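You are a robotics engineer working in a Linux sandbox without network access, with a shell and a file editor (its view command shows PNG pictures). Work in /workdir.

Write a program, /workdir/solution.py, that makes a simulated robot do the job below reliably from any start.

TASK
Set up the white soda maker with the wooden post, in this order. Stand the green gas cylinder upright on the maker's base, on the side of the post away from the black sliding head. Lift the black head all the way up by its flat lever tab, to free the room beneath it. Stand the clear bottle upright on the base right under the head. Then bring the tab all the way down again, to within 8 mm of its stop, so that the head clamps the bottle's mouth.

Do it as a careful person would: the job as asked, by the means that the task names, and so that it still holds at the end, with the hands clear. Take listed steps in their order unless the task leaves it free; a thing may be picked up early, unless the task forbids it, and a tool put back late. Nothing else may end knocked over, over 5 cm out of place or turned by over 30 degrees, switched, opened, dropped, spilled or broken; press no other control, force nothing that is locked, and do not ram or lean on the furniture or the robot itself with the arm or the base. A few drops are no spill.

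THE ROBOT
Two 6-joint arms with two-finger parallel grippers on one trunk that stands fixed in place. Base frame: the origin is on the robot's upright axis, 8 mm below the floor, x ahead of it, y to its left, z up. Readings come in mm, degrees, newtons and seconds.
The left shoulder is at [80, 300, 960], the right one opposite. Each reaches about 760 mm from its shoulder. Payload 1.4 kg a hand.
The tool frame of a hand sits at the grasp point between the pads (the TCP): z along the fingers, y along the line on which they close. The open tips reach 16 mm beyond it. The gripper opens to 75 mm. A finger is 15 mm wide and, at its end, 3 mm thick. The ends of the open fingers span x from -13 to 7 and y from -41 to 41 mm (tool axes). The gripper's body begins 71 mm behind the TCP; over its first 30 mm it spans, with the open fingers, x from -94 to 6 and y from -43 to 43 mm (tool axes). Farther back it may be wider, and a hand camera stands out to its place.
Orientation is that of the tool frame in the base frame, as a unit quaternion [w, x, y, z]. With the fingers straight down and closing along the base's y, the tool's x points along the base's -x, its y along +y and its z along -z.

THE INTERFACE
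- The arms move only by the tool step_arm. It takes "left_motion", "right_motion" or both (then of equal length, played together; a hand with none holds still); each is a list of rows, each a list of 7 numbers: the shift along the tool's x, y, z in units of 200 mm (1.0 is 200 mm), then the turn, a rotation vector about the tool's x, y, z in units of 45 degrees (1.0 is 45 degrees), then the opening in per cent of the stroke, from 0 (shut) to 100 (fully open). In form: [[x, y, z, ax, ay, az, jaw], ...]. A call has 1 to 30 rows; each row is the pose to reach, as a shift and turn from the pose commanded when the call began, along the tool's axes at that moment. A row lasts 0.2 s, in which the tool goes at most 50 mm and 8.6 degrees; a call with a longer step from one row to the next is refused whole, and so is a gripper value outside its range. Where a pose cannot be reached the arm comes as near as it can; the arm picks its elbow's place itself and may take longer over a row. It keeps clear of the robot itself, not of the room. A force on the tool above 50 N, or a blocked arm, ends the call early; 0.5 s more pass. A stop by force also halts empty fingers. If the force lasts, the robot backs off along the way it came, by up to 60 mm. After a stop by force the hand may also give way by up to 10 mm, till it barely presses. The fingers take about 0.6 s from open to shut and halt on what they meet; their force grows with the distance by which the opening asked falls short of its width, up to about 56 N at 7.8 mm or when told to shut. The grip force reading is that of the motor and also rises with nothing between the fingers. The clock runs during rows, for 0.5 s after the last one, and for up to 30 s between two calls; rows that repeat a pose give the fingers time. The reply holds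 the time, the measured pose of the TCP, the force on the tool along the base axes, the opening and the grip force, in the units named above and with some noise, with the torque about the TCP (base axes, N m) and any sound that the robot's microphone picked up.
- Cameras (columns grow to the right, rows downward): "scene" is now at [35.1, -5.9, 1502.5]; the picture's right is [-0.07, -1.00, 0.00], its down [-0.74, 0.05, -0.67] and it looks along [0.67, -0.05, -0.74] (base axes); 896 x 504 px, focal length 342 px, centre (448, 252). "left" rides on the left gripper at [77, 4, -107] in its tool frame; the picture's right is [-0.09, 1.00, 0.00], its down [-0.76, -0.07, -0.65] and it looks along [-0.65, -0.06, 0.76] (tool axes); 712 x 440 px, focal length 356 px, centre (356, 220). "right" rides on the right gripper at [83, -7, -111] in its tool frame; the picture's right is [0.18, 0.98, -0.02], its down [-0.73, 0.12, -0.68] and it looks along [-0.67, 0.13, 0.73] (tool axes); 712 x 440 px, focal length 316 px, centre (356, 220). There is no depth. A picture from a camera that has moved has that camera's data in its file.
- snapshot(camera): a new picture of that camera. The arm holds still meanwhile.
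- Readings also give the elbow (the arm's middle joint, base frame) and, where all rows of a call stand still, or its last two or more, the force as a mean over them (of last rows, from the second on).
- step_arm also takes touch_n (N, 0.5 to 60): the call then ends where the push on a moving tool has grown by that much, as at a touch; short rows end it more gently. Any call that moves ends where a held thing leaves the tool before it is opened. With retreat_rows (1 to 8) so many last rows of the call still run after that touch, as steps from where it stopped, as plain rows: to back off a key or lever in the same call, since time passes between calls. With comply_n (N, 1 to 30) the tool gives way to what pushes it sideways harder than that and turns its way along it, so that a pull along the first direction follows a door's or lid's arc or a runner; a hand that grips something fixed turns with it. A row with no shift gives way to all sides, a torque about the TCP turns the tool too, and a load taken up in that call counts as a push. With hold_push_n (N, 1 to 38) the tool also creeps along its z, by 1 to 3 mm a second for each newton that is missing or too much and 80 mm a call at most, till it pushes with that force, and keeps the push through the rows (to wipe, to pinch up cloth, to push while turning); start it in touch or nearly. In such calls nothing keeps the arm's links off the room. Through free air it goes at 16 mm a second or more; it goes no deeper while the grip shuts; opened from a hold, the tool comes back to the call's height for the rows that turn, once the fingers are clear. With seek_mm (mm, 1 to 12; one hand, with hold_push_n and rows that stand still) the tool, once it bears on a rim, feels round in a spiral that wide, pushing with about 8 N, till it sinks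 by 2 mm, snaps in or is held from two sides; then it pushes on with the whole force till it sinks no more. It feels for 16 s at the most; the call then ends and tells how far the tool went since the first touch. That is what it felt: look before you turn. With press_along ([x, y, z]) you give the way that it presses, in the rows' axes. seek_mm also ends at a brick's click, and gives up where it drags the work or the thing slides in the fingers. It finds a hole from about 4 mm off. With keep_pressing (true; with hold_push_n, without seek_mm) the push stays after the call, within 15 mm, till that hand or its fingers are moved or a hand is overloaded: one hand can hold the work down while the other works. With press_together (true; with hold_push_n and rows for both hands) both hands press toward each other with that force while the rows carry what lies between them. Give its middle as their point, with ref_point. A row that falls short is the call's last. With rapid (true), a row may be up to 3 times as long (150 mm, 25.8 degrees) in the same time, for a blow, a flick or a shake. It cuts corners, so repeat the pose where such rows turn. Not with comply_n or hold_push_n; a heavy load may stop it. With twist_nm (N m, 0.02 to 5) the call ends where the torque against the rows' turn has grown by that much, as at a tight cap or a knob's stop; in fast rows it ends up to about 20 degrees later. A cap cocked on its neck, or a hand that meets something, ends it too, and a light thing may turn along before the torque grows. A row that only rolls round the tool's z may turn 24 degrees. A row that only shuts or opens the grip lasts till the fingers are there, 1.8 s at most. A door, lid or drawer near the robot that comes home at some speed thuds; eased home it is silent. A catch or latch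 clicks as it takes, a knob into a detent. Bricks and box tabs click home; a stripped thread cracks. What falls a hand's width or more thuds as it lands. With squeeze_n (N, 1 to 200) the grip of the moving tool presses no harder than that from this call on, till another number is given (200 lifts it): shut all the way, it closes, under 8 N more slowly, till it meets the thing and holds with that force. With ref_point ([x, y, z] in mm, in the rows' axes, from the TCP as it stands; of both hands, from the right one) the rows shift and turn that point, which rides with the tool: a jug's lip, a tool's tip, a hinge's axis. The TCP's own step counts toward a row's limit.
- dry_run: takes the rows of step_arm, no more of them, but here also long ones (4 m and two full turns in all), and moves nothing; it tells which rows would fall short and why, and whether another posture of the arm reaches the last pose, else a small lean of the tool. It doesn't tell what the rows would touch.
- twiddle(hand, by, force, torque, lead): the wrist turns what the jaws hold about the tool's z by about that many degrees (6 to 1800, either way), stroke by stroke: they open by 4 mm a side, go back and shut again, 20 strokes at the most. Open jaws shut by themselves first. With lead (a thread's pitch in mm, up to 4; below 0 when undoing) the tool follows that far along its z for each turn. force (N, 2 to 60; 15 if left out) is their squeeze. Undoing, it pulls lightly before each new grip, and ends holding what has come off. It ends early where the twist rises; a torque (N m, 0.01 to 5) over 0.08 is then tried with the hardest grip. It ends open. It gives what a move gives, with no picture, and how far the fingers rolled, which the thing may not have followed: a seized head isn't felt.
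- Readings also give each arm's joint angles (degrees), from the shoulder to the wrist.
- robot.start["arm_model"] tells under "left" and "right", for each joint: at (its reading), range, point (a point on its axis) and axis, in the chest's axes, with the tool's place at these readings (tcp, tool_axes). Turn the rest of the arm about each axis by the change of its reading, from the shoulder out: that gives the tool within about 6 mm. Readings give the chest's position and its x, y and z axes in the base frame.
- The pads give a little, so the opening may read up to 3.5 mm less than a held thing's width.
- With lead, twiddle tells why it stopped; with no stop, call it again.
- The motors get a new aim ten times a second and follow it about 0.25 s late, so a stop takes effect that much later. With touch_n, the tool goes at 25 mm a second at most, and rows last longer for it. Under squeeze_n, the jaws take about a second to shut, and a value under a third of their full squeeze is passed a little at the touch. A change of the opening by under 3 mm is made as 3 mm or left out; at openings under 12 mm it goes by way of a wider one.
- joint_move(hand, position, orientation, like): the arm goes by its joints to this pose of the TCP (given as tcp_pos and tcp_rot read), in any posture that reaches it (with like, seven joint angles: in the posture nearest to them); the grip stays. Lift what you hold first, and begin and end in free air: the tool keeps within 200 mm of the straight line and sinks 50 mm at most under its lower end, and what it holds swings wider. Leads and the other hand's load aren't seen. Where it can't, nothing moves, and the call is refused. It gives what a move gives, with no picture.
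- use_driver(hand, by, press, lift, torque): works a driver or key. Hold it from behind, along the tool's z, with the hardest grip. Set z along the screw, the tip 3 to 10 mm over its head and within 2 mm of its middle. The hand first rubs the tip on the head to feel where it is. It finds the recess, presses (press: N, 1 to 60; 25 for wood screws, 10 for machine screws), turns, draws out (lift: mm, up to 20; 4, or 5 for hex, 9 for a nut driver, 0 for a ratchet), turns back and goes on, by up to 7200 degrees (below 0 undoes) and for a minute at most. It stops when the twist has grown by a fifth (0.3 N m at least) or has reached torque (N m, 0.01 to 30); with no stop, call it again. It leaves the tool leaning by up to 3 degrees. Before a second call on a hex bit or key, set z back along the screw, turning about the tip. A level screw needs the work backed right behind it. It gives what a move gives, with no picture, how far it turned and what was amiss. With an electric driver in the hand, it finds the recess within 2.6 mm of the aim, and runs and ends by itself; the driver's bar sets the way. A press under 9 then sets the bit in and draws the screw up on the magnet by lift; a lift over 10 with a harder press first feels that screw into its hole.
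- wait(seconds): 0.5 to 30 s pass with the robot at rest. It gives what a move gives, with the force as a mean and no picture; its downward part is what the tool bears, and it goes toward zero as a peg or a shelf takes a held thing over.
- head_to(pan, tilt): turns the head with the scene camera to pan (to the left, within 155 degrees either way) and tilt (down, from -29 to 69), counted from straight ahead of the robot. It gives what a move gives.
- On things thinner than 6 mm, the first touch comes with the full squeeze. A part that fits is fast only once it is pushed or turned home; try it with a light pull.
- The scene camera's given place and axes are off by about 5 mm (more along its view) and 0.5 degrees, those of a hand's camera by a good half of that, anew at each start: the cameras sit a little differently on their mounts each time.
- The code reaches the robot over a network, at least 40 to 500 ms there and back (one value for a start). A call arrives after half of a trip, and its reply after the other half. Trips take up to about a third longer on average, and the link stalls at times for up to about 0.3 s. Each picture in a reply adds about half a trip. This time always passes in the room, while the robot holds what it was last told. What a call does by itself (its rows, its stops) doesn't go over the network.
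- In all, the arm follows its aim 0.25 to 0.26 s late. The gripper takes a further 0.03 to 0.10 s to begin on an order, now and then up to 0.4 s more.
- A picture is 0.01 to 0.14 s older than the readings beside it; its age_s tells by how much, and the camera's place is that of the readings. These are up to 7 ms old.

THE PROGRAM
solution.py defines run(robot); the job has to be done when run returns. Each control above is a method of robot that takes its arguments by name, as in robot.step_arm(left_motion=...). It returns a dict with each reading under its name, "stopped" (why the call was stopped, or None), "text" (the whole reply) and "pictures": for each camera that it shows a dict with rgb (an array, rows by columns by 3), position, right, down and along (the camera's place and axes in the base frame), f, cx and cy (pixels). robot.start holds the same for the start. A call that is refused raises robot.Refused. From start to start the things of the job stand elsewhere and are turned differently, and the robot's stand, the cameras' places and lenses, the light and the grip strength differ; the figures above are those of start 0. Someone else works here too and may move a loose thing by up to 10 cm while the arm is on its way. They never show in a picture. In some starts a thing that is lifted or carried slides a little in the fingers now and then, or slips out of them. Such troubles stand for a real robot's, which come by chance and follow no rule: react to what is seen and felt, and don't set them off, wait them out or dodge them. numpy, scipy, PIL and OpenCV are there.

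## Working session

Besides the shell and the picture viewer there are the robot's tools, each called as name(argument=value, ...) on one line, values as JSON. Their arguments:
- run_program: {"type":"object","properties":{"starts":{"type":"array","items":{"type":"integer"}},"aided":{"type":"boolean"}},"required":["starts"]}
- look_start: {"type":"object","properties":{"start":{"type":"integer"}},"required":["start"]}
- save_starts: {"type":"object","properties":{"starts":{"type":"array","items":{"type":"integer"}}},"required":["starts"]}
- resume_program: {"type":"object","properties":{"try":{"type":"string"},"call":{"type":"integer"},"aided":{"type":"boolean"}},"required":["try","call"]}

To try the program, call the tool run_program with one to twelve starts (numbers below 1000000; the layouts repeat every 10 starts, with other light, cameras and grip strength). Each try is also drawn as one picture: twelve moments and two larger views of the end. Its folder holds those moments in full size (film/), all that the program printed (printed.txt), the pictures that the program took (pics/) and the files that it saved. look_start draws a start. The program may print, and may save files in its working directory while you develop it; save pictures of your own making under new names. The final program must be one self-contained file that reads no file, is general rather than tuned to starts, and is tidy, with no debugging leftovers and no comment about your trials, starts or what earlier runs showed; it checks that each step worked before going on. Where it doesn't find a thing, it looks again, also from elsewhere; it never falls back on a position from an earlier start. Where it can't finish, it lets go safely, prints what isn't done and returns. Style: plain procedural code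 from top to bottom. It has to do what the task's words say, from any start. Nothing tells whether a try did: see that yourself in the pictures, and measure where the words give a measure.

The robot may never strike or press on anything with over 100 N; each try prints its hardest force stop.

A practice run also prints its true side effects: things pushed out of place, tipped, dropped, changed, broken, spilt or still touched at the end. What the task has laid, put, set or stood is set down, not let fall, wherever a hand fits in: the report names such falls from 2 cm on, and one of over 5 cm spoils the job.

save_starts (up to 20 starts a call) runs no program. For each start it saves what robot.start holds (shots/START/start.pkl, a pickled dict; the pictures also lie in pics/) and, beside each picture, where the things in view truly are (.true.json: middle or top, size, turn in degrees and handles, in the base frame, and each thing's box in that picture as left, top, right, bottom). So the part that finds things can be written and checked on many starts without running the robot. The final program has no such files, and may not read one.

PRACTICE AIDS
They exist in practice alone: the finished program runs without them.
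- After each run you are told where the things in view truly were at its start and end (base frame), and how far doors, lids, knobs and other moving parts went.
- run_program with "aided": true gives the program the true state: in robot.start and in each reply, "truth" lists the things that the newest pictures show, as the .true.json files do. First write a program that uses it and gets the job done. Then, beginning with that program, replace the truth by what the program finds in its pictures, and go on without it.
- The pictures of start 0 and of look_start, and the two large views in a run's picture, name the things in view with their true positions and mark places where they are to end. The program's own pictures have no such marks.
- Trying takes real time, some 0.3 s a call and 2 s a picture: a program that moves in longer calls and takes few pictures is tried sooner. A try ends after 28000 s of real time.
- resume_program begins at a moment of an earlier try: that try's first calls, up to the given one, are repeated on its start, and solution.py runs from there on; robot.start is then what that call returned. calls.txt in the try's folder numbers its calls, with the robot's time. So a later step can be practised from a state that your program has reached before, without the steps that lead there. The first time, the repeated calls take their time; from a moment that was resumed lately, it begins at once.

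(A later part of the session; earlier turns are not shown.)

```bash
cd /workdir/dev; wc -l p?.py; cat p3.py p4.py
```

```text
  198 p1.py
  320 p2.py
   63 p3.py
  147 p4.py
  236 p5.py
  343 p6.py
 1307 total
# ---------------------------------------------------------------- other things on the table

MAP_CORNER, MAP_CELL, MAP_SHAPE = np.array([200.0, -800.0, 0.0]), 8.0, (100, 200, 56)


def silhouettes(view):
    mask = np.zeros(view["image"].shape[:2], np.uint8)
    for _, part, pose in pieces():
        corners = rim(view, part, relative(eye(view), pose))
        if len(corners) > 2:
            cv2.fillConvexPoly(mask, pixels(view, corners).round().astype(np.int32), 1)
    return cv2.dilate(mask, np.ones((7, 7), np.uint8)) > 0


def raised_points(main, others):
    """Points above the table that belong to no known thing, by stereo between turns of the head."""
    def texture(view):
        return view["image"] - cv2.GaussianBlur(view["image"], (0, 0), 2.0)

    def lens(view):
        return np.array([[view["f"], 0, view["centre"][0]], [0, view["f"], view["centre"][1]], [0, 0, 1]])

    camera, size = eye(main), main["image"].shape[1::-1]
    drop = camera[2, 3] - POSE["maker"][2, 3]
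    nearness = np.arange(0.36, 2.1, 0.02)
    own, unknown = texture(main), ~silhouettes(main)
    layers = [np.dstack([texture(view), ~silhouettes(view)]).astype(np.float32) for view in others]
    costs = np.zeros((len(nearness),) + unknown.shape, np.float32)
    for cost, near in zip(costs, nearness):
        weight = np.zeros_like(cost)
        for view, layer in zip(others, layers):
            step = relative(eye(view), camera)
            plane = step[:3, :3] - np.outer(step[:3, 3], camera[2, :3]) * near / drop
            warped = cv2.warpPerspective(layer, lens(view) @ plane @ np.linalg.inv(lens(main)), size,
                                         flags=cv2.INTER_LINEAR | cv2.WARP_INVERSE_MAP)
            usable = (warped[..., 3] > 0.99) & unknown
            cost += usable * np.sqrt((warped[..., :3] - own) ** 2 @ np.ones(3, np.float32))
            weight += usable
        cost[:] = (cv2.blur(cost, (7, 7)) + 3) / (cv2.blur(weight, (7, 7)) + 0.01)
    best, lowest = costs.argmin(0), costs.min(0)
    rival = np.where(abs(np.arange(len(nearness))[:, None, None] - best) > 5, costs, np.inf).min(0)
    v, u = np.nonzero(unknown & (lowest < 0.7 * costs[nearness < 1.03].min(0)) & (lowest < 0.72 * rival))
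    rays = np.c_[u, v, np.ones(len(u))] @ (camera[:3, :3] @ np.linalg.inv(lens(main))).T
    points = camera[:3, 3] - rays * (drop / nearness[best[v, u]] / rays[:, 2])[:, None]
    return points[rays[:, 2] < 0]


def map_clutter(points):
    """Store the distance to the nearest other thing for all places above the table."""
    CLUTTER.clear()
    from_hands = np.min([np.linalg.norm(points - POSE[hand][:3, 3], axis=1) for hand in HANDS], 0)
    points = points[(clearance(points) > 20) & (from_hands > 200) & (points[:, 0] > 400)]
    CLUTTER["corner"] = MAP_CORNER + (0, 0, POSE["maker"][2, 3])
    cells = ((points - CLUTTER["corner"]) / MAP_CELL).round().astype(int)
    counts = np.zeros(MAP_SHAPE)
    np.add.at(counts, tuple(cells[((cells >= 0) & (cells < MAP_SHAPE)).all(1)].T), 1)
    filled = (counts > 0) & (ndimage.uniform_filter(counts, 3) * 27 > 14)
    filled = np.flip(np.logical_or.accumulate(np.flip(filled, 2), 2), 2)
    filled &= (ndimage.uniform_filter(filled[..., 0] * 49.0, 7) > 7)[..., None]
    filled[-1, -1, 0] = True
    CLUTTER["distance"] = ndimage.distance_transform_edt(~filled) * MAP_CELL


# ---------------------------------------------------------------- moving the soft arms

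def between(start, end, step, degrees):
    change = difference(start, end)
    count = int(max(np.linalg.norm(change[:3]) / step, np.linalg.norm(change[3:]) / degrees)) + 1
    return [nudged(start, change * (k + 1) / count) for k in range(count)]


def in_steps(poses, step, degrees):
    return [pose for pair in zip(poses, poses[1:]) for pose in between(*pair, step, degrees)]


def rest_at(hand, reading):
    ARM[hand].update(goal=reading, command=reading, load=0.0, lag=FRICTION, sense=np.zeros(6))


def swing(robot, hand, reading):
    """Go by the joints to a pose as the motors read it, and drop all corrections."""
    turned = np.roll(Rotation.from_matrix(reading[:3, :3]).as_quat(), 1)
    reply = robot.joint_move(hand=hand, position=reading[:3, 3].tolist(), orientation=turned.tolist())
    rest_at(hand, reading)
    accept(reply)
    if reply["stopped"]:
        raise RuntimeError(reply["stopped"])


def accept(reply):
    """Take the readings after a move; a stop makes them the commanded poses."""
    take_reply(reply)
    for hand in HANDS:
        if reply["stopped"]:
            rest_at(hand, ARM[hand]["reading"])


def give_up(robot, reason):
    """Let both arms rest where they are, and break off the present step."""
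    for hand in HANDS:
        swing(robot, hand, ARM[hand]["reading"])
    raise RuntimeError(reason)


def send(robot, paths):
    """Play a list of commanded poses for one hand, or equally long lists for both."""
    for first in range(0, max(map(len, paths.values())), 30):
        motions = {}
        for hand, path in paths.items():
            arm, batch = ARM[hand], path[first:first + 30]
            steps = [difference(np.eye(4), relative(arm["command"], pose)) / np.repeat((200, 45), 3) for pose in batch]
            motions[hand + "_motion"] = [step.tolist() + [arm["opening"] / 0.75] for step in steps]
            arm["command"] = batch[-1]
        reply = robot.step_arm(**motions)
        accept(reply)
        if reply["stopped"] or "out of reach" in reply["text"]:
            give_up(robot, reply["stopped"] or "a pose is out of reach")


def shares(sense):
    return np.array([1 - sense, 1 + sense]) / 2


def move(robot, hand, targets, speed=150.0, load=None):
    """Take the true tool through the targets in straight lines, while the force that it bears goes over to load."""
    arm = ARM[hand]
    goals = [arm["goal"]] + [with_error(hand, target, -1) for target in targets]
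    path = in_steps(goals, speed / 5, speed / 20)
    load = arm["load"] if load is None else load
    path += goals[-1:] * (int(abs(load - arm["load"]) / 0.8) + 1 - len(path))
    commands, before = [arm["command"]], joints_for(hand, goals[0])[0]
    for goal, borne in zip(path, np.linspace(arm["load"], load, len(path) + 1)[1:]):
        joints = joints_for(hand, goal)[0]
        arm["sense"] = np.clip(arm["sense"] + 8 * (joints - before), -1, 1)
        lag = (shares(arm["sense"]) * (arm["lag"] + 0.07 * abs(borne) * FRICTION)).sum(0)
        commands.append(links(hand, np.clip(joints + lag + borne * sag(hand, joints), JOINT_LOW, JOINT_HIGH))[-1])
        before = joints
    arm.update(goal=goals[-1], load=load)
    send(robot, {hand: in_steps(commands, 48, 8.3)})
    if np.linalg.norm(difference(arm["reading"], arm["goal"])[:3]) > 35:
        give_up(robot, f"the {hand} hand is held up")


def learn_lag(hand):
    """Lead each joint farther by what it has fallen short, and give that back."""
    arm = ARM[hand]
    short = joints_for(hand, arm["goal"])[0] - arm["joints"]
    arm["lag"] = np.clip(arm["lag"] + short * (0.2 + 0.6 * shares(arm["sense"])), FRICTION - 1.5, FRICTION + 1.5)
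    return short


def settle(robot, hand, tolerance=2.0):
    """Lead each joint on till the tool rests at its goal."""
    arm = ARM[hand]
    for _ in range(6):
        miss = difference(arm["reading"], arm["goal"])
        if np.linalg.norm(miss[:3]) < tolerance and np.linalg.norm(miss[3:]) < tolerance / 2:
            break
        arm["sense"] = np.clip(arm["sense"] + 8 * learn_lag(hand), -1, 1)
        move(robot, hand, [])


def aim(hand):
    """Where the true tool is meant to be."""
    return with_error(hand, ARM[hand]["goal"], 1)


def glide(robot, hand, target):
    """Go to the target in short steps, each of which makes up for the miss of the one before."""
    for pose in between(aim(hand), target, 12, 3):
        move(robot, hand, [pose], 40)
        learn_lag(hand)


def strength(hand, joints, direction, acts=FINGERTIP):
    """How many times this force vector the arm can exert, where it acts at this tool z."""
    lead = sag(hand, joints, direction, acts)
    room = np.where(lead > 0, JOINT_HIGH - joints, joints - JOINT_LOW).clip(2, MOST_LEAD)
    return (room / (abs(lead) + 1e-6)).min(-1)


def acting_place(hand, joints, force):
    """The tool z at which a force has to act so that the weak wrist bears it, and the share of it that is borne.

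    Jaws that hold something pass on a moment too, so the force may act behind the place where they touch.
    """
    places = np.linspace(0, -140, 57)
    borne = np.minimum(strength(hand, joints[..., None, :], force, places), 1)
    return places[borne.argmax(-1)], borne.max(-1)


def thrust(robot, peaks):
    """Let the force of each given hand swell to its peak and ebb again.

    A peak is the force vector, the tool z at which it acts, and how far the hand is to rise meanwhile.
    """
    swell = np.minimum(np.arange(1, 29), np.arange(27, -1, -1)).clip(0, 12)[:, None] / 12
    paths = {}
    for hand, (force, acts, rise) in peaks.items():
        arm = ARM[hand]
        lead = sag(hand, arm["joints"], force, acts) - arm["load"] * sag(hand, arm["joints"])
        lead += joints_for(hand, shift(z=rise) @ arm["reading"])[0] - arm["joints"]
        commands = np.clip(joints_for(hand, arm["command"])[0] + swell * lead, JOINT_LOW, JOINT_HIGH)
        paths[hand] = links(hand, commands)[-1]
    send(robot, paths)


def grip(robot, hand, opening):
    ARM[hand]["opening"] = opening
    send(robot, {hand: [ARM[hand]["command"]] * 3})
```

```bash
cd /workdir/dev; cat p5.py p6.py; cat mk.sh
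```

```text
# ---------------------------------------------------------------- choosing grasps and ways

STAND_OFF, CARRY_HEIGHT, POISE = 110, 12, 12
STIFF_TAB = 25.0  # the force in newtons for which a hold on the tab is chosen
RELEASE = {"cylinder": 70.0, "bottle": 60.0, "head": 28.0}

# Balls (x, y, z, radius) that enclose a hand and a forearm.
HAND_BULK = np.array([(0, 0, 3, 16), (-18, 0, -25, 28), (-44, 0, -72, 64), (-44, 0, -125, 42), (-70, 0, -170, 78),
                      (35, 0, -110, 30), (90, 0, -115, 32)])
FOREARM_BULK = np.linspace((-50, 0, 60, 50), (-60, 0, 245, 45), 4)
BULK_RADII = np.r_[HAND_BULK[:, 3], FOREARM_BULK[:, 3]]

# The ranges in which the holds on tab and base are chosen.
TAB_CHOICES = [(112, 123), (-100, 30), (-6, 24), (-1, 1)]
BASE_CHOICES = [(-52, -10), (30, 95), (15, 70), (-100, 80), (-110, 110)]


def outside(gaps):
    return np.linalg.norm(np.maximum(gaps, 0), axis=-1) + np.minimum(gaps.max(-1), 0)


def box_distance(points, box):
    return outside(np.maximum(box[0] - points, points - box[1]))


def round_distance(points, profile):
    radii, heights = np.transpose(profile)
    x, y, z = np.moveaxis(points, -1, 0)
    return outside(np.stack([np.hypot(x, y) - np.interp(z, heights, radii), z - heights[-1], heights[0] - z], -1))


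def clearance(points, ignore=()):
    """How far each point is from all that stands on the table, and from the table."""
    flat = points.reshape(-1, 3)
    local = {name: place_points(np.linalg.inv(POSE[name]), flat) for name in SOLIDS if name not in ignore}
    gaps = [box_distance(local["maker"], box) for box in (BASE, POST, ROOF)]
    gaps += [round_distance(local["maker"] - (0, BUTTON_Y, 0), BUTTON) - 10]
    gaps += [round_distance(local[name], profile) for name, profile in PROFILE.items() if name in local]
    if "head" in local:
        gaps += [box_distance(local["head"], TAB), round_distance(local["head"] - (0, HEAD_Y, 0), DISC)]
    if "table" not in ignore:
        gaps.append(local["maker"][:, 2])
    for hand in HANDS:
        if ARM[hand]["posted"]:
            gaps += list(np.linalg.norm(flat - arm_bulk(hand, POSE[hand])[:, None], axis=2) - BULK_RADII[:, None])
    if CLUTTER:
        cells = (flat - CLUTTER["corner"]).T / MAP_CELL
        gaps.append(ndimage.map_coordinates(CLUTTER["distance"], cells, order=1, mode="nearest") / 2)
    return np.min(gaps, 0).reshape(points.shape[:-1])


def hand_balls(hand, opening):
    """The hand as balls (x, y, z, radius) in the tool's frame."""
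    z = np.arange(-71, 17, 7.25)
    top = np.interp(z, (-50, -40, -20, 16), (-94, -62, -39, -7))
    thick = np.interp(z, (-71, -50, -20, 16), (26, 22, 9, 3))
    balls = [(x, side * (opening / 2 + thick[i]), z[i], 0)
             for i in range(len(z)) for x in (top[i], top[i] / 2, 7) for side in (-1, 1)]
    balls += [(x, y, -76, 17) for x in (-80, -44, -8) for y in (-34, 0, 34)]
    balls += [(-44, 0, -110, 33), (-44, 0, -140, 33), (-44, 0, -170, 36), (-110, 0, -167, 40)]
    camera = (ARM[hand]["bracket"] @ shift(z=-10))[:3, 3]
    return np.vstack([balls, np.linspace((0, 0, -100, 12), (*camera, 22), 4)])


def thing_balls(hand, name):
    radii, heights = np.transpose(PROFILE[name])
    rings = [(np.interp(z, heights, radii), z) for z in np.linspace(0, heights[-1], 6)]
    return np.pad(place_points(relative(POSE[hand], POSE[name]), ring_points(rings, steps=12)), ((0, 0), (0, 1)))


def danger(room):
    """Near 0 with plenty of room, 1 at a touch, and rising steeply beyond."""
    return np.exp(-np.maximum(room, -10) / 3) + np.maximum(-10 - room, 0) * 5 + 0.02 * np.exp(-np.maximum(room, 0) / 20)


def touch_risk(tools, balls, ignore=()):
    return danger((clearance(place_points(tools, balls[:, :3]), ignore) - balls[:, 3]).min(-1)).sum(0)


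def posture(hand, tools):
    return joints_for(hand, shift(*-ARM[hand]["error"][:3]) @ tools)


def arm_bulk(hand, tools):
    """The middles of the balls round hand and forearm."""
    elbows = links(hand, posture(hand, tools)[0])[1]
    return np.concatenate([place_points(tools, HAND_BULK[:, :3]), place_points(elbows, FOREARM_BULK[:, :3])], -2)


def arm_risk(hand, tools):
    """The risk that the arm can't take these poses, or that its forearm touches something."""
    joints, reach = posture(hand, tools)
    degrees = np.minimum(joints - JOINT_LOW, JOINT_HIGH - joints).min(-1)
    return (danger(reach - 4) + danger(2 * degrees - 10)).sum(0) + touch_risk(links(hand, joints)[1], FOREARM_BULK)


def best_choice(judge, *bounds):
    """Seek the numbers within the bounds to which judge gives the least risk; return all that it says of them."""
    low, high = np.transpose(bounds)
    count = len(bounds) ** 2 // 2
    choices = RANDOM.uniform(low, high, (60 * count, len(bounds)))
    choices = choices[np.argsort(judge(*choices.T)[0])[:count]]
    for spread in np.geomspace(0.5, 0.03, 3 * len(bounds)):
        steps = RANDOM.normal(size=(count, 10, len(bounds))) * RANDOM.random((count, 10, len(bounds))) ** 2
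        steps[:, 0] = 0
        trials = np.clip(choices[:, None] + spread * (high - low) * steps, low, high)
        verdict = judge(*trials.reshape(-1, len(bounds)).T)
        choices = trials[np.arange(count), verdict[0].reshape(count, 10).argmin(1)]
    return [column[verdict[0].argmin()] for column in verdict]


def backed(tool, distance):
    """The tool drawn back on a level line."""
    yaw = np.radians(bearing(tool[..., :3, 2]))
    return shift(-distance * np.cos(yaw), -distance * np.sin(yaw)) @ tool


def approach_line(tool):
    return np.array([backed(tool, distance) for distance in (0, 15, 35, 60, 85, STAND_OFF)])


def held_by(hand):
    return [name for name in PROFILE if PARENT[name] == hand]


def way_to(hand, target, most_risk=25):
    """Poses that lead to the target, bowed out as far as it takes to pass all things."""
    line = np.array(between(aim(hand), target, 20, 6))
    bow = np.sin(np.linspace(0, np.pi, len(line) + 1)[1:, None]).clip(0) ** 0.8
    held, balls = held_by(hand), hand_balls(hand, max(ARM[hand]["width"], ARM[hand]["opening"]))

    def judge(x, y, z):
        tools = shift(bow * x, bow * y, bow * z) @ line[:, None]
        risk = touch_risk(tools, balls + (0, 0, 0, 8), held) + arm_risk(hand, tools) + (x * x + y * y + z * z) / 3e5
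        for name in held:
            risk += touch_risk(tools, thing_balls(hand, name) + (0, 0, 0, 4), (name, "table")) + z / 100
        return risk, tools.swapaxes(0, 1)

    least, poses = best_choice(judge, (-200, 100), (-200, 200), (0, 30 if held else 200))
    if least > most_risk:
        raise RuntimeError(f"the {hand} hand has no clear way")
    return list(poses)


def way_in(name, side):
    """Where a thing's foot goes in the maker's frame: beside the base, over its rim, and into its slot."""
    x, y = -np.cos(np.radians(side)), np.sin(np.radians(side)) * np.sign(SLOT_Y[name])

    def clear_of(box, room):
        far = np.minimum((box[1][0] + room) / -x, (room - box[0][1] - abs(SLOT_Y[name])) / (abs(y) + 1e-6))
        return shift(far * x, SLOT_Y[name] + far * y)

    return np.array([clear_of(BASE, PROFILE[name][1][0] + 18), clear_of(ROOF, 20), shift(0 * x, SLOT_Y[name])])


def plan_stand(hand, name):
    """The risk, the grasp in the thing's frame, and the thing's poses on its way in."""
    ahead = bearing(POSE["maker"][:3, 0]) - bearing(POSE[name][:3, 0])
    heights, pitches = ((140, 195), (-14, 15)) if name == "cylinder" else ((191, 191), (-22, 10))

    def judge(height, pitch, pick, place, side):
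        grasp = shift(z=height) @ facing(ahead + pick, pitch) @ shift(z=-3)
        stations = way_in(name, side) @ turn("z", place - pick - ahead)
        picking = approach_line(POSE[name] @ grasp)
        placing = POSE["maker"] @ shift(z=DECK + 6) @ stations @ grasp
        placing = np.concatenate([placing[:2], approach_line(placing[2])])
        risk = (touch_risk(picking, hand_balls(hand, 75), [name]) + arm_risk(hand, picking)
                + touch_risk(placing, hand_balls(hand, RELEASE[name]), [name]) + arm_risk(hand, placing)
                + ((height - 180) / 200) ** 2 + (pitch / 100) ** 2 + ((pick - place) / 400) ** 2 + (side / 300) ** 2)
        return risk, grasp, stations.swapaxes(0, 1)

    return best_choice(judge, heights, pitches, (-100, 100), (-80, 80), (0, 80))


def travel(way):
    """How far the head is from its upper (way 1) or lower (way -1) stop."""
    return way * (STROKE * (way > 0) - in_maker("head")[2])


def judge_tab_grasp(hand, way, y, yaw, depth, side):
    """The risk of this hold on a stiff tab, the grasp, and the tool z at which the force would act."""
    grasp = shift(0, y, TAB_HEIGHT) @ facing(yaw, 0, np.copysign(90, side)) @ shift(z=depth - FINGERTIP)
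    overlap = depth + 1 / np.maximum(np.cos(np.radians(yaw)) / TAB[1][0], np.sin(np.radians(yaw)) / (y - TAB[1][1]))
    coming = approach_line(POSE["head"] @ grasp)
    tools = np.concatenate([coming, shift(z=way * travel(way)) @ coming[:3]])
    from_disc = round_distance(place_points(grasp, hand_balls(hand, 0)[:, :3]) - (0, HEAD_Y, 0), DISC).min(-1)
    joints, reach = posture(hand, tools[::6])
    acts, borne = np.min(acting_place(hand, joints, way * STIFF_TAB * UP), 1)
    prying = np.maximum((FINGERTIP - acts) / overlap - 1, 0)
    risk = (touch_risk(tools, hand_balls(hand, RELEASE["head"]), ["head"]) + arm_risk(hand, tools[[0, 5, 6]])
            + danger(from_disc) + danger(overlap - 10) + danger(reach.min(0) / 3 - 4)
            + (prying / 4) ** 2 + (5 - 5 * borne) ** 2)
    return risk, grasp, acts


def judge_base_press(hand, x, y, pitch, yaw, roll):
    """The risk of pressing on the base with shut fingers, the arm's force there, and the pose just above it."""
    above = shift(x, y, DECK + 3 + POISE) @ facing(yaw, pitch, roll) @ shift(z=-FINGERTIP)
    tools = approach_line(POSE["maker"] @ above)
    pressing, balls = shift(z=-POISE) @ tools[:1], hand_balls(hand, 0)
    risk = touch_risk(tools, balls) + touch_risk(pressing, balls[balls[:, 2] < -20]) + arm_risk(hand, tools[::5])
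    return risk, strength(hand, posture(hand, pressing[0])[0], -UP), above


def side_force(lift, lift_y, hold, hold_y):
    """How hard the hands must draw tab and base apart sideways, so that a lift doesn't tip the maker."""
    tipping = lift * (lift_y - TIPPING_EDGE) - hold * (hold_y - TIPPING_EDGE) - WEIGHT_MOMENT
    return np.maximum(tipping, 0) / (TAB_HEIGHT - DECK)


def crowding(hand, grasps, pressing):
    """The risk that the hand at the tab meets the other one, which presses in these poses."""
    sliding, holding = arm_bulk(hand, approach_line(POSE["head"] @ grasps)[[0, 3, 5]]), arm_bulk(OTHER[hand], pressing)
    gaps = np.linalg.norm(sliding[..., None, :] - holding[:, None], axis=-1) - BULK_RADII - BULK_RADII[:, None]
    return danger(gaps.min((0, 2, 3)))


def plan_slide(hand, way):
    """The risk, and the grasp on the tab."""
    def judge(*choice):
        risk, grasp, _ = judge_tab_grasp(hand, way, *choice)
        return risk + ARM[OTHER[hand]]["posted"] * crowding(hand, grasp, POSE[OTHER[hand]][None]), grasp

    return best_choice(judge, *TAB_CHOICES)


def plan_lifting(hand):
    """The risk of lifting the tab with this hand, and the pose from which the other one presses on the base."""
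    def judge(*choice):
        lift_risk, grasp, acts = judge_tab_grasp(hand, 1, *choice[:4])
        hold_risk, hold, above = judge_base_press(OTHER[hand], *choice[4:])
        meeting = crowding(hand, grasp, POSE["maker"] @ shift(z=-POISE) @ above)
        slant = side_force(STIFF_TAB, (grasp @ shift(z=acts))[:, 1, 3], hold, above[:, 1, 3]) / hold
        return lift_risk + hold_risk + meeting + (2 * slant) ** 2, above

    return best_choice(judge, *TAB_CHOICES, *BASE_CHOICES)
# ---------------------------------------------------------------- looking

def park(robot, hand):
    side = HANDS[hand]
    swing(robot, hand, shift(230, side * 520, 1020) @ facing(side * 35, 55))
    ARM[hand]["parked"] = True


def survey(robot):
    """With both arms out of the way, find the three things and map what else stands on the table."""
    views = []
    for pan in (-59, -41, -23, 49, 31, 13, -5):
        robot.head_to(pan=pan, tilt=38)
        views.append((abs(pan + 5), pan, look(robot, "scene")))
    views = [entry[-1] for entry in sorted(views)]
    if not any(search([view], "maker", 0.55) for view in views):
        raise RuntimeError("the soda maker is not to be seen")
    POSE.setdefault("head", POSE["maker"])
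    free = {"scene mount": (5, 5, 7, 0.5, 0.5, 0.5), "table": (15, 15, 10, 0, 0, 0), "maker": (3, 3, 0, 0, 0, 2)}
    fit(views, ["maker"], free, 12)
    for name in PROFILE:
        if not any(search(views[k:] + views[:k], name, 0.45) for k in (0, 3, 4)):
            raise RuntimeError(f"the {name} is not to be seen")
    fit(views, ["maker", *PROFILE], {**free, **dict.fromkeys(PROFILE, (5, 3, 0, 0, 0, 0))}, 1)
    find_head(views[:3])
    map_clutter(raised_points(views[0], views[1:]))


def find_head(views):
    """Measure how far the head is lifted."""
    scores = {}
    for lift in range(0, STROKE + 1, 2):
        POSE["head"] = POSE["maker"] @ shift(z=lift)
        scores[lift] = match(views, "head")
    POSE["head"] = POSE["maker"] @ shift(z=max(scores, key=scores.get))
    fit(views, ["head"], {"head": (0, 0, 2, 0, 0, 0)}, 0)


def observe(robot, hand, head_doubt=1):
    """Bring the model in line with new pictures, and break off where that can't be done."""
    views = [look(robot, "scene"), look(robot, hand)]
    free = {hand: (7, 7, 7, 2.5, 2.5, 2.5), "maker": (1.5, 1.5, 0, 0, 0, 0.7), "head": (0, 0, head_doubt, 0, 0, 0)}
    for name in PROFILE:
        free[name] = (6, 1, 3, 0, 2.5, 1) if PARENT[name] == hand else (3, 3, 0, 0, 0, 0)
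    for _ in range(3):
        fit(views, [hand, *SOLIDS], free, 200)
        scores = {name: match(views, name, trust=25) for name in SOLIDS}
        scores[hand + " hand"] = match(views[1:], *SOLIDS, trust=25) - 0.08
        worst = min(scores, key=scores.get)
        if scores[worst] > 0.66:
            break
    if scores[worst] < 0.42:
        raise RuntimeError(f"the {worst} is not where it was thought to be")
    return views


def lookout(hand):
    place = np.array([330, HANDS[hand] * 300 + 0.3 * POSE["maker"][1, 3], POSE["maker"][2, 3] + 240])
    return shift(*place) @ facing(bearing(POSE["maker"][:3, 3] - place), 30)


def put_away(robot, hand):
    if not ARM[hand]["parked"]:
        move(robot, hand, way_to(hand, lookout(hand), np.inf))
        park(robot, hand)


def bring_out(robot, hand):
    """Make this the working hand, and learn from its camera how far it lies from its readings."""
    if not ARM[OTHER[hand]]["posted"]:
        put_away(robot, OTHER[hand])
    if ARM[hand]["parked"]:
        swing(robot, hand, lookout(hand))
        ARM[hand]["parked"] = False
        view = look(robot, hand)
        fit([view], [hand], {hand + " mount": (3, 3, 4, 0.3, 0.3, 0.3)})
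        fit([view], list(SOLIDS), {hand: (4, 4, 5, 3, 3, 3)}, 200)
    observe(robot, hand)


def best_plan(hands, planner, *details):
    """The one of these hands that runs the least risk, followed by its plan."""
    plans = {hand: planner(hand, *details) for hand in hands}
    hand = min(hands, key=lambda hand: plans[hand][0] + 0.03 * ARM[hand]["parked"])
    if plans[hand][0] > 10:
        raise RuntimeError("no hand has room for it")
    return hand, *plans[hand][1:]


# ---------------------------------------------------------------- the steps of the job

def reach(robot, hand, name, offset):
    """Bring the fingers round a thing, looking again on the way."""
    move(robot, hand, way_to(hand, backed(POSE[name] @ offset, STAND_OFF)))
    for distance in (60, 0, 0):
        observe(robot, hand)
        move(robot, hand, [backed(POSE[name] @ offset, distance)], 60)
        settle(robot, hand)


def heave(robot, hand, height):
    """Raise the tool by this much, with a force that grows as far as needed. Tells whether it got there."""
    arm = ARM[hand]
    start, level, gone, gain = aim(hand), POSE[hand][2, 3], 0.0, 0.0
    while gone < height and arm["load"] < 20:
        move(robot, hand, [shift(z=min(gone + 8, height + 4)) @ start], 50, arm["load"] + 0.8 * (gain < 3))
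        gain = POSE[hand][2, 3] - level - gone
        gone += gain
    return gone >= height


def unload(robot, hand):
    """Stop leading the arm, so that it stays where it is once it lets go."""
    goal = aim(hand)
    ARM[hand]["lag"] = FRICTION
    move(robot, hand, [shift(z=POSE[hand][2, 3] - goal[2, 3]) @ goal], 50, 0.0)


def holding_at(hand, name, pose):
    """The tool pose that brings the held thing to this pose in the maker's frame."""
    return POSE["maker"] @ pose @ relative(POSE[name], POSE[hand])


def take_hold(robot, hand, name, grasp, opening, width):
    ARM[hand]["opening"] = opening
    reach(robot, hand, name, grasp)
    grip(robot, hand, 0.0)
    ARM[hand]["held width"] = ARM[hand]["width"]
    if abs(ARM[hand]["width"] - width) > 7:
        raise RuntimeError(f"the fingers did not get the {name}")


def pick_up(robot, hand, name, grasp):
    radii, heights = np.transpose(PROFILE[name])
    take_hold(robot, hand, name, grasp, 75.0, 2 * np.interp(grasp[2, 3], heights, radii))
    PARENT[name] = hand
    in_hand = relative(POSE[hand], POSE[name])
    set_pose(name, POSE[hand] @ shift(y=-(in_hand @ grasp)[1, 3]) @ in_hand)
    if not heave(robot, hand, 3 if ground(name) else CARRY_HEIGHT - 4):
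        raise RuntimeError(f"the {name} does not come up")


def set_down(robot, hand, name, pose):
    move(robot, hand, [holding_at(hand, name, pose)], 25, ARM[hand]["load"] - 2)
    PARENT[name] = "maker" if pose[2, 3] > DECK / 2 else "table"
    unload(robot, hand)
    grip(robot, hand, RELEASE[name])
    set_pose(name, shift(*POSE[name][:2, 3], POSE["maker"][2, 3] + pose[2, 3]))


def draw_back(robot, hand):
    move(robot, hand, [backed(POSE[hand], STAND_OFF)], 70)


def off_slot(name):
    return np.linalg.norm(in_maker(name) - (0, SLOT_Y[name], DECK))


def carry_in(robot, hand, name, stations):
    """Take the held thing low over the table to the base, over its rim and into its slot."""
    beside, over_rim, slot = stations
    stages = [(2, slot)]
    observe(robot, hand)
    if off_slot(name) > 45:
        move(robot, hand, way_to(hand, holding_at(hand, name, shift(z=ground(name) + CARRY_HEIGHT) @ beside)), 55)
        move(robot, hand, [holding_at(hand, name, shift(z=DECK + 12) @ beside)], 50)
        observe(robot, hand)
        move(robot, hand, [holding_at(hand, name, shift(z=DECK + 12) @ beside)], 50)
        settle(robot, hand)
        stages.insert(0, (9, over_rim))
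    for height, pose in stages:
        glide(robot, hand, holding_at(hand, name, shift(z=DECK + height) @ pose))
        observe(robot, hand)
        glide(robot, hand, holding_at(hand, name, shift(z=DECK + 2) @ pose))
    set_down(robot, hand, name, shift(z=DECK) @ slot)


def stand(robot, name):
    """Stand the cylinder or the bottle in its slot on the base."""
    for _ in range(3):
        hand, grasp, stations = best_plan(HANDS, plan_stand, name)
        bring_out(robot, hand)
        pick_up(robot, hand, name, grasp)
        carry_in(robot, hand, name, stations)
        draw_back(robot, hand)
        observe(robot, hand)
        if off_slot(name) < SLOT_SLACK[name]:
            return
    raise RuntimeError(f"the {name} stands {off_slot(name):.0f} mm off its place")


def stroke(robot, hand, way, pull):
    """Draw the held tab with this force, while the other hand, if it is at the base, balances the maker."""
    helper, joints = OTHER[hand], ARM[hand]["joints"]
    force, peaks = way * pull * UP, {}
    if ARM[helper]["posted"]:
        lift_y = relative(POSE["maker"], POSE[hand] @ shift(z=acting_place(hand, joints, force)[0]))[1, 3]
        hold = min(1.2 * pull, 28, strength(helper, ARM[helper]["joints"], -UP))
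        slant = min(side_force(pull, lift_y, hold, in_maker(helper)[1]) / hold, MOST_SLANT) * POSE["maker"][:3, 1]
        hold = min(hold, strength(helper, ARM[helper]["joints"], -UP - slant))
        peaks[helper] = (-hold * (UP + slant), FINGERTIP, 0.0)
        force = force + hold * slant
    acts, borne = acting_place(hand, joints, force)
    thrust(robot, {hand: (borne * force, acts, way * min(travel(way), 5)), **peaks})


def slide_head(robot, hand, way):
    """Draw the tab up (way 1) or down (way -1) in ever harder strokes, till the head rests against its stop."""
    bring_out(robot, hand)
    _, grasp = best_plan([hand], plan_slide, way)
    take_hold(robot, hand, "head", grasp, RELEASE["head"], TAB[1][2] - TAB[0][2])
    arm = ARM[hand]
    start, level, lift, distance = arm["goal"], arm["reading"][2, 3], in_maker("head")[2], travel(way)
    force, gone, stalls, checks = 8.0, 0.0, 0, 0
    while stalls < 2:
        move(robot, hand, [with_error(hand, shift(z=way * gone) @ start, 1)], 40, way * 4.0)
        stroke(robot, hand, way, force)
        gain = way * (arm["reading"][2, 3] - level) - gone
        gone += gain
        if arm["width"] < 4 or gone > distance + 18:
            raise RuntimeError("the fingers have lost the tab")
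        POSE["head"] = POSE["maker"] @ shift(z=lift + way * min(gone, distance))
        if gain < 5 and gone > distance - 10:
            find_head(observe(robot, hand, 4))
            checks += gain < 1.5
            if checks and travel(way) < min(1 + checks, HEAD_SLACK):
                break
        stalls += gain < 1 and force >= MOST_FORCE
        force = min(force + 3.6 * (gain < 5 and travel(way) > 2), MOST_FORCE)
    unload(robot, hand)
    grip(robot, hand, RELEASE["head"])
    draw_back(robot, hand)
    find_head(observe(robot, hand, 4))
    if travel(way) > HEAD_SLACK:
        raise RuntimeError(f"the head is {travel(way):.0f} mm short of its stop")


def lift_head(robot):
    """One hand lifts the tab while the other keeps the maker's base on the table."""
    hand, above = best_plan(HANDS, plan_lifting)
    helper = OTHER[hand]
    bring_out(robot, helper)
    ARM[helper]["opening"] = 0.0
    reach(robot, helper, "maker", above)
    move(robot, helper, [shift(z=-POISE) @ aim(helper)], 40)
    move(robot, helper, [], load=-8.0)
    ARM[helper]["posted"] = True
    slide_head(robot, hand, 1)
    put_away(robot, hand)
    stop_pressing(robot, helper)
    draw_back(robot, helper)


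def stop_pressing(robot, hand):
    ARM[hand]["posted"] = False
    move(robot, hand, [], load=0.0)
    move(robot, hand, [shift(z=POISE + 5) @ aim(hand)], 40)


def lower_head(robot):
    slide_head(robot, best_plan(HANDS, plan_slide, -1)[0], -1)


# ---------------------------------------------------------------- the whole job

STEPS = [("stand the gas cylinder on the base", stand, "cylinder"),
         ("lift the head", lift_head),
         ("stand the bottle under the head", stand, "bottle"),
         ("bring the head down on the bottle", lower_head)]


def steps_left():
    head_up, head_down = travel(1) <= HEAD_SLACK, travel(-1) <= HEAD_SLACK
    bottle_in = off_slot("bottle") < SLOT_SLACK["bottle"] + 6 * (not head_up)
    done = (off_slot("cylinder") < SLOT_SLACK["cylinder"] + 6, head_up or bottle_in, bottle_in, bottle_in and head_down)
    return [step for step, is_done in zip(STEPS, done) if not is_done]


def put_down(robot, hand, name):
    """Lower the held thing straight down; if it hangs over the base's rim, beside the base."""
    spot, back = in_maker(hand) * (1, 1, 0) + (0, 0, DECK / 2), 0
    on_base = box_distance(spot, BASE) < -9
    while not on_base and box_distance(spot - (back, 0, 0), BASE) < PROFILE[name][1][0] + 4:
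        back += 10
    if back and in_maker(name)[2] > DECK / 2:
        heave(robot, hand, 2)
        move(robot, hand, [shift(*-back * POSE["maker"][:3, 0]) @ aim(hand)], 50)
    pose = relative(POSE["maker"], POSE[name])
    set_down(robot, hand, name, shift(z=DECK * on_base - pose[2, 3]) @ pose)


def let_go(robot, hand):
    """Put down what the hand holds, and draw it back."""
    arm = ARM[hand]
    for name in held_by(hand):
        try:
            if arm["width"] > arm["held width"] - 3:
                put_down(robot, hand, name)
        finally:
            PARENT[name] = "table"
    if arm["posted"]:
        stop_pressing(robot, hand)
    unload(robot, hand)
    if arm["width"] > arm["opening"] + 4:
        grip(robot, hand, min(arm["width"] + 18, 75.0))
    if POSE[hand][0, 3] > 450:
        draw_back(robot, hand)


def clear_hands(robot):
    """Empty both hands and park them beside the trunk."""
    for hand in sorted(HANDS, key=lambda hand: ARM[hand]["posted"]):
        if ARM[hand]["parked"]:
            continue
        if CLUTTER:
            let_go(robot, hand)
            put_away(robot, hand)
        else:
            move(robot, hand, [shift(270 - POSE[hand][0, 3], 0, 35) @ POSE[hand]])
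            park(robot, hand)


def run(robot):
    begin(robot)
    steps = list(STEPS)
    for rounds_left in range(ROUNDS, -1, -1):
        try:
            clear_hands(robot)
            survey(robot)
            steps = steps_left()
            if not steps:
                print("The soda maker is set up.")
                return
            for hand in HANDS:
                if not ARM[hand]["error"].any():
                    bring_out(robot, hand)
            while steps and rounds_left:
                _, action, *arguments = steps[0]
                action(robot, *arguments)
                steps.pop(0)
        except (RuntimeError, robot.Refused) as trouble:
            print(f"Broke off: {trouble}.")
    print("Not done: " + ("; ".join(step[0] for step in steps) or "the final check") + ".")
cd /workdir
python3 - "$@" <<'P'
import sys
s='\n\n\n'.join(open(f'dev/p{i}.py').read().strip('\n') for i in range(1,7))+'\n'
for a in sys.argv[1:]:
    if a.endswith('.py'): s+=open(a).read()
if 'final' not in sys.argv: s+=open('dev/wrap.py').read()
open('solution.py','w').write(s); compile(s,'s','exec')
import glob
n=max(int(d[5:8]) for d in glob.glob('runs/*'))+1; open(f'dev/kept/{n:03d}.py','w').write(s)
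P
```

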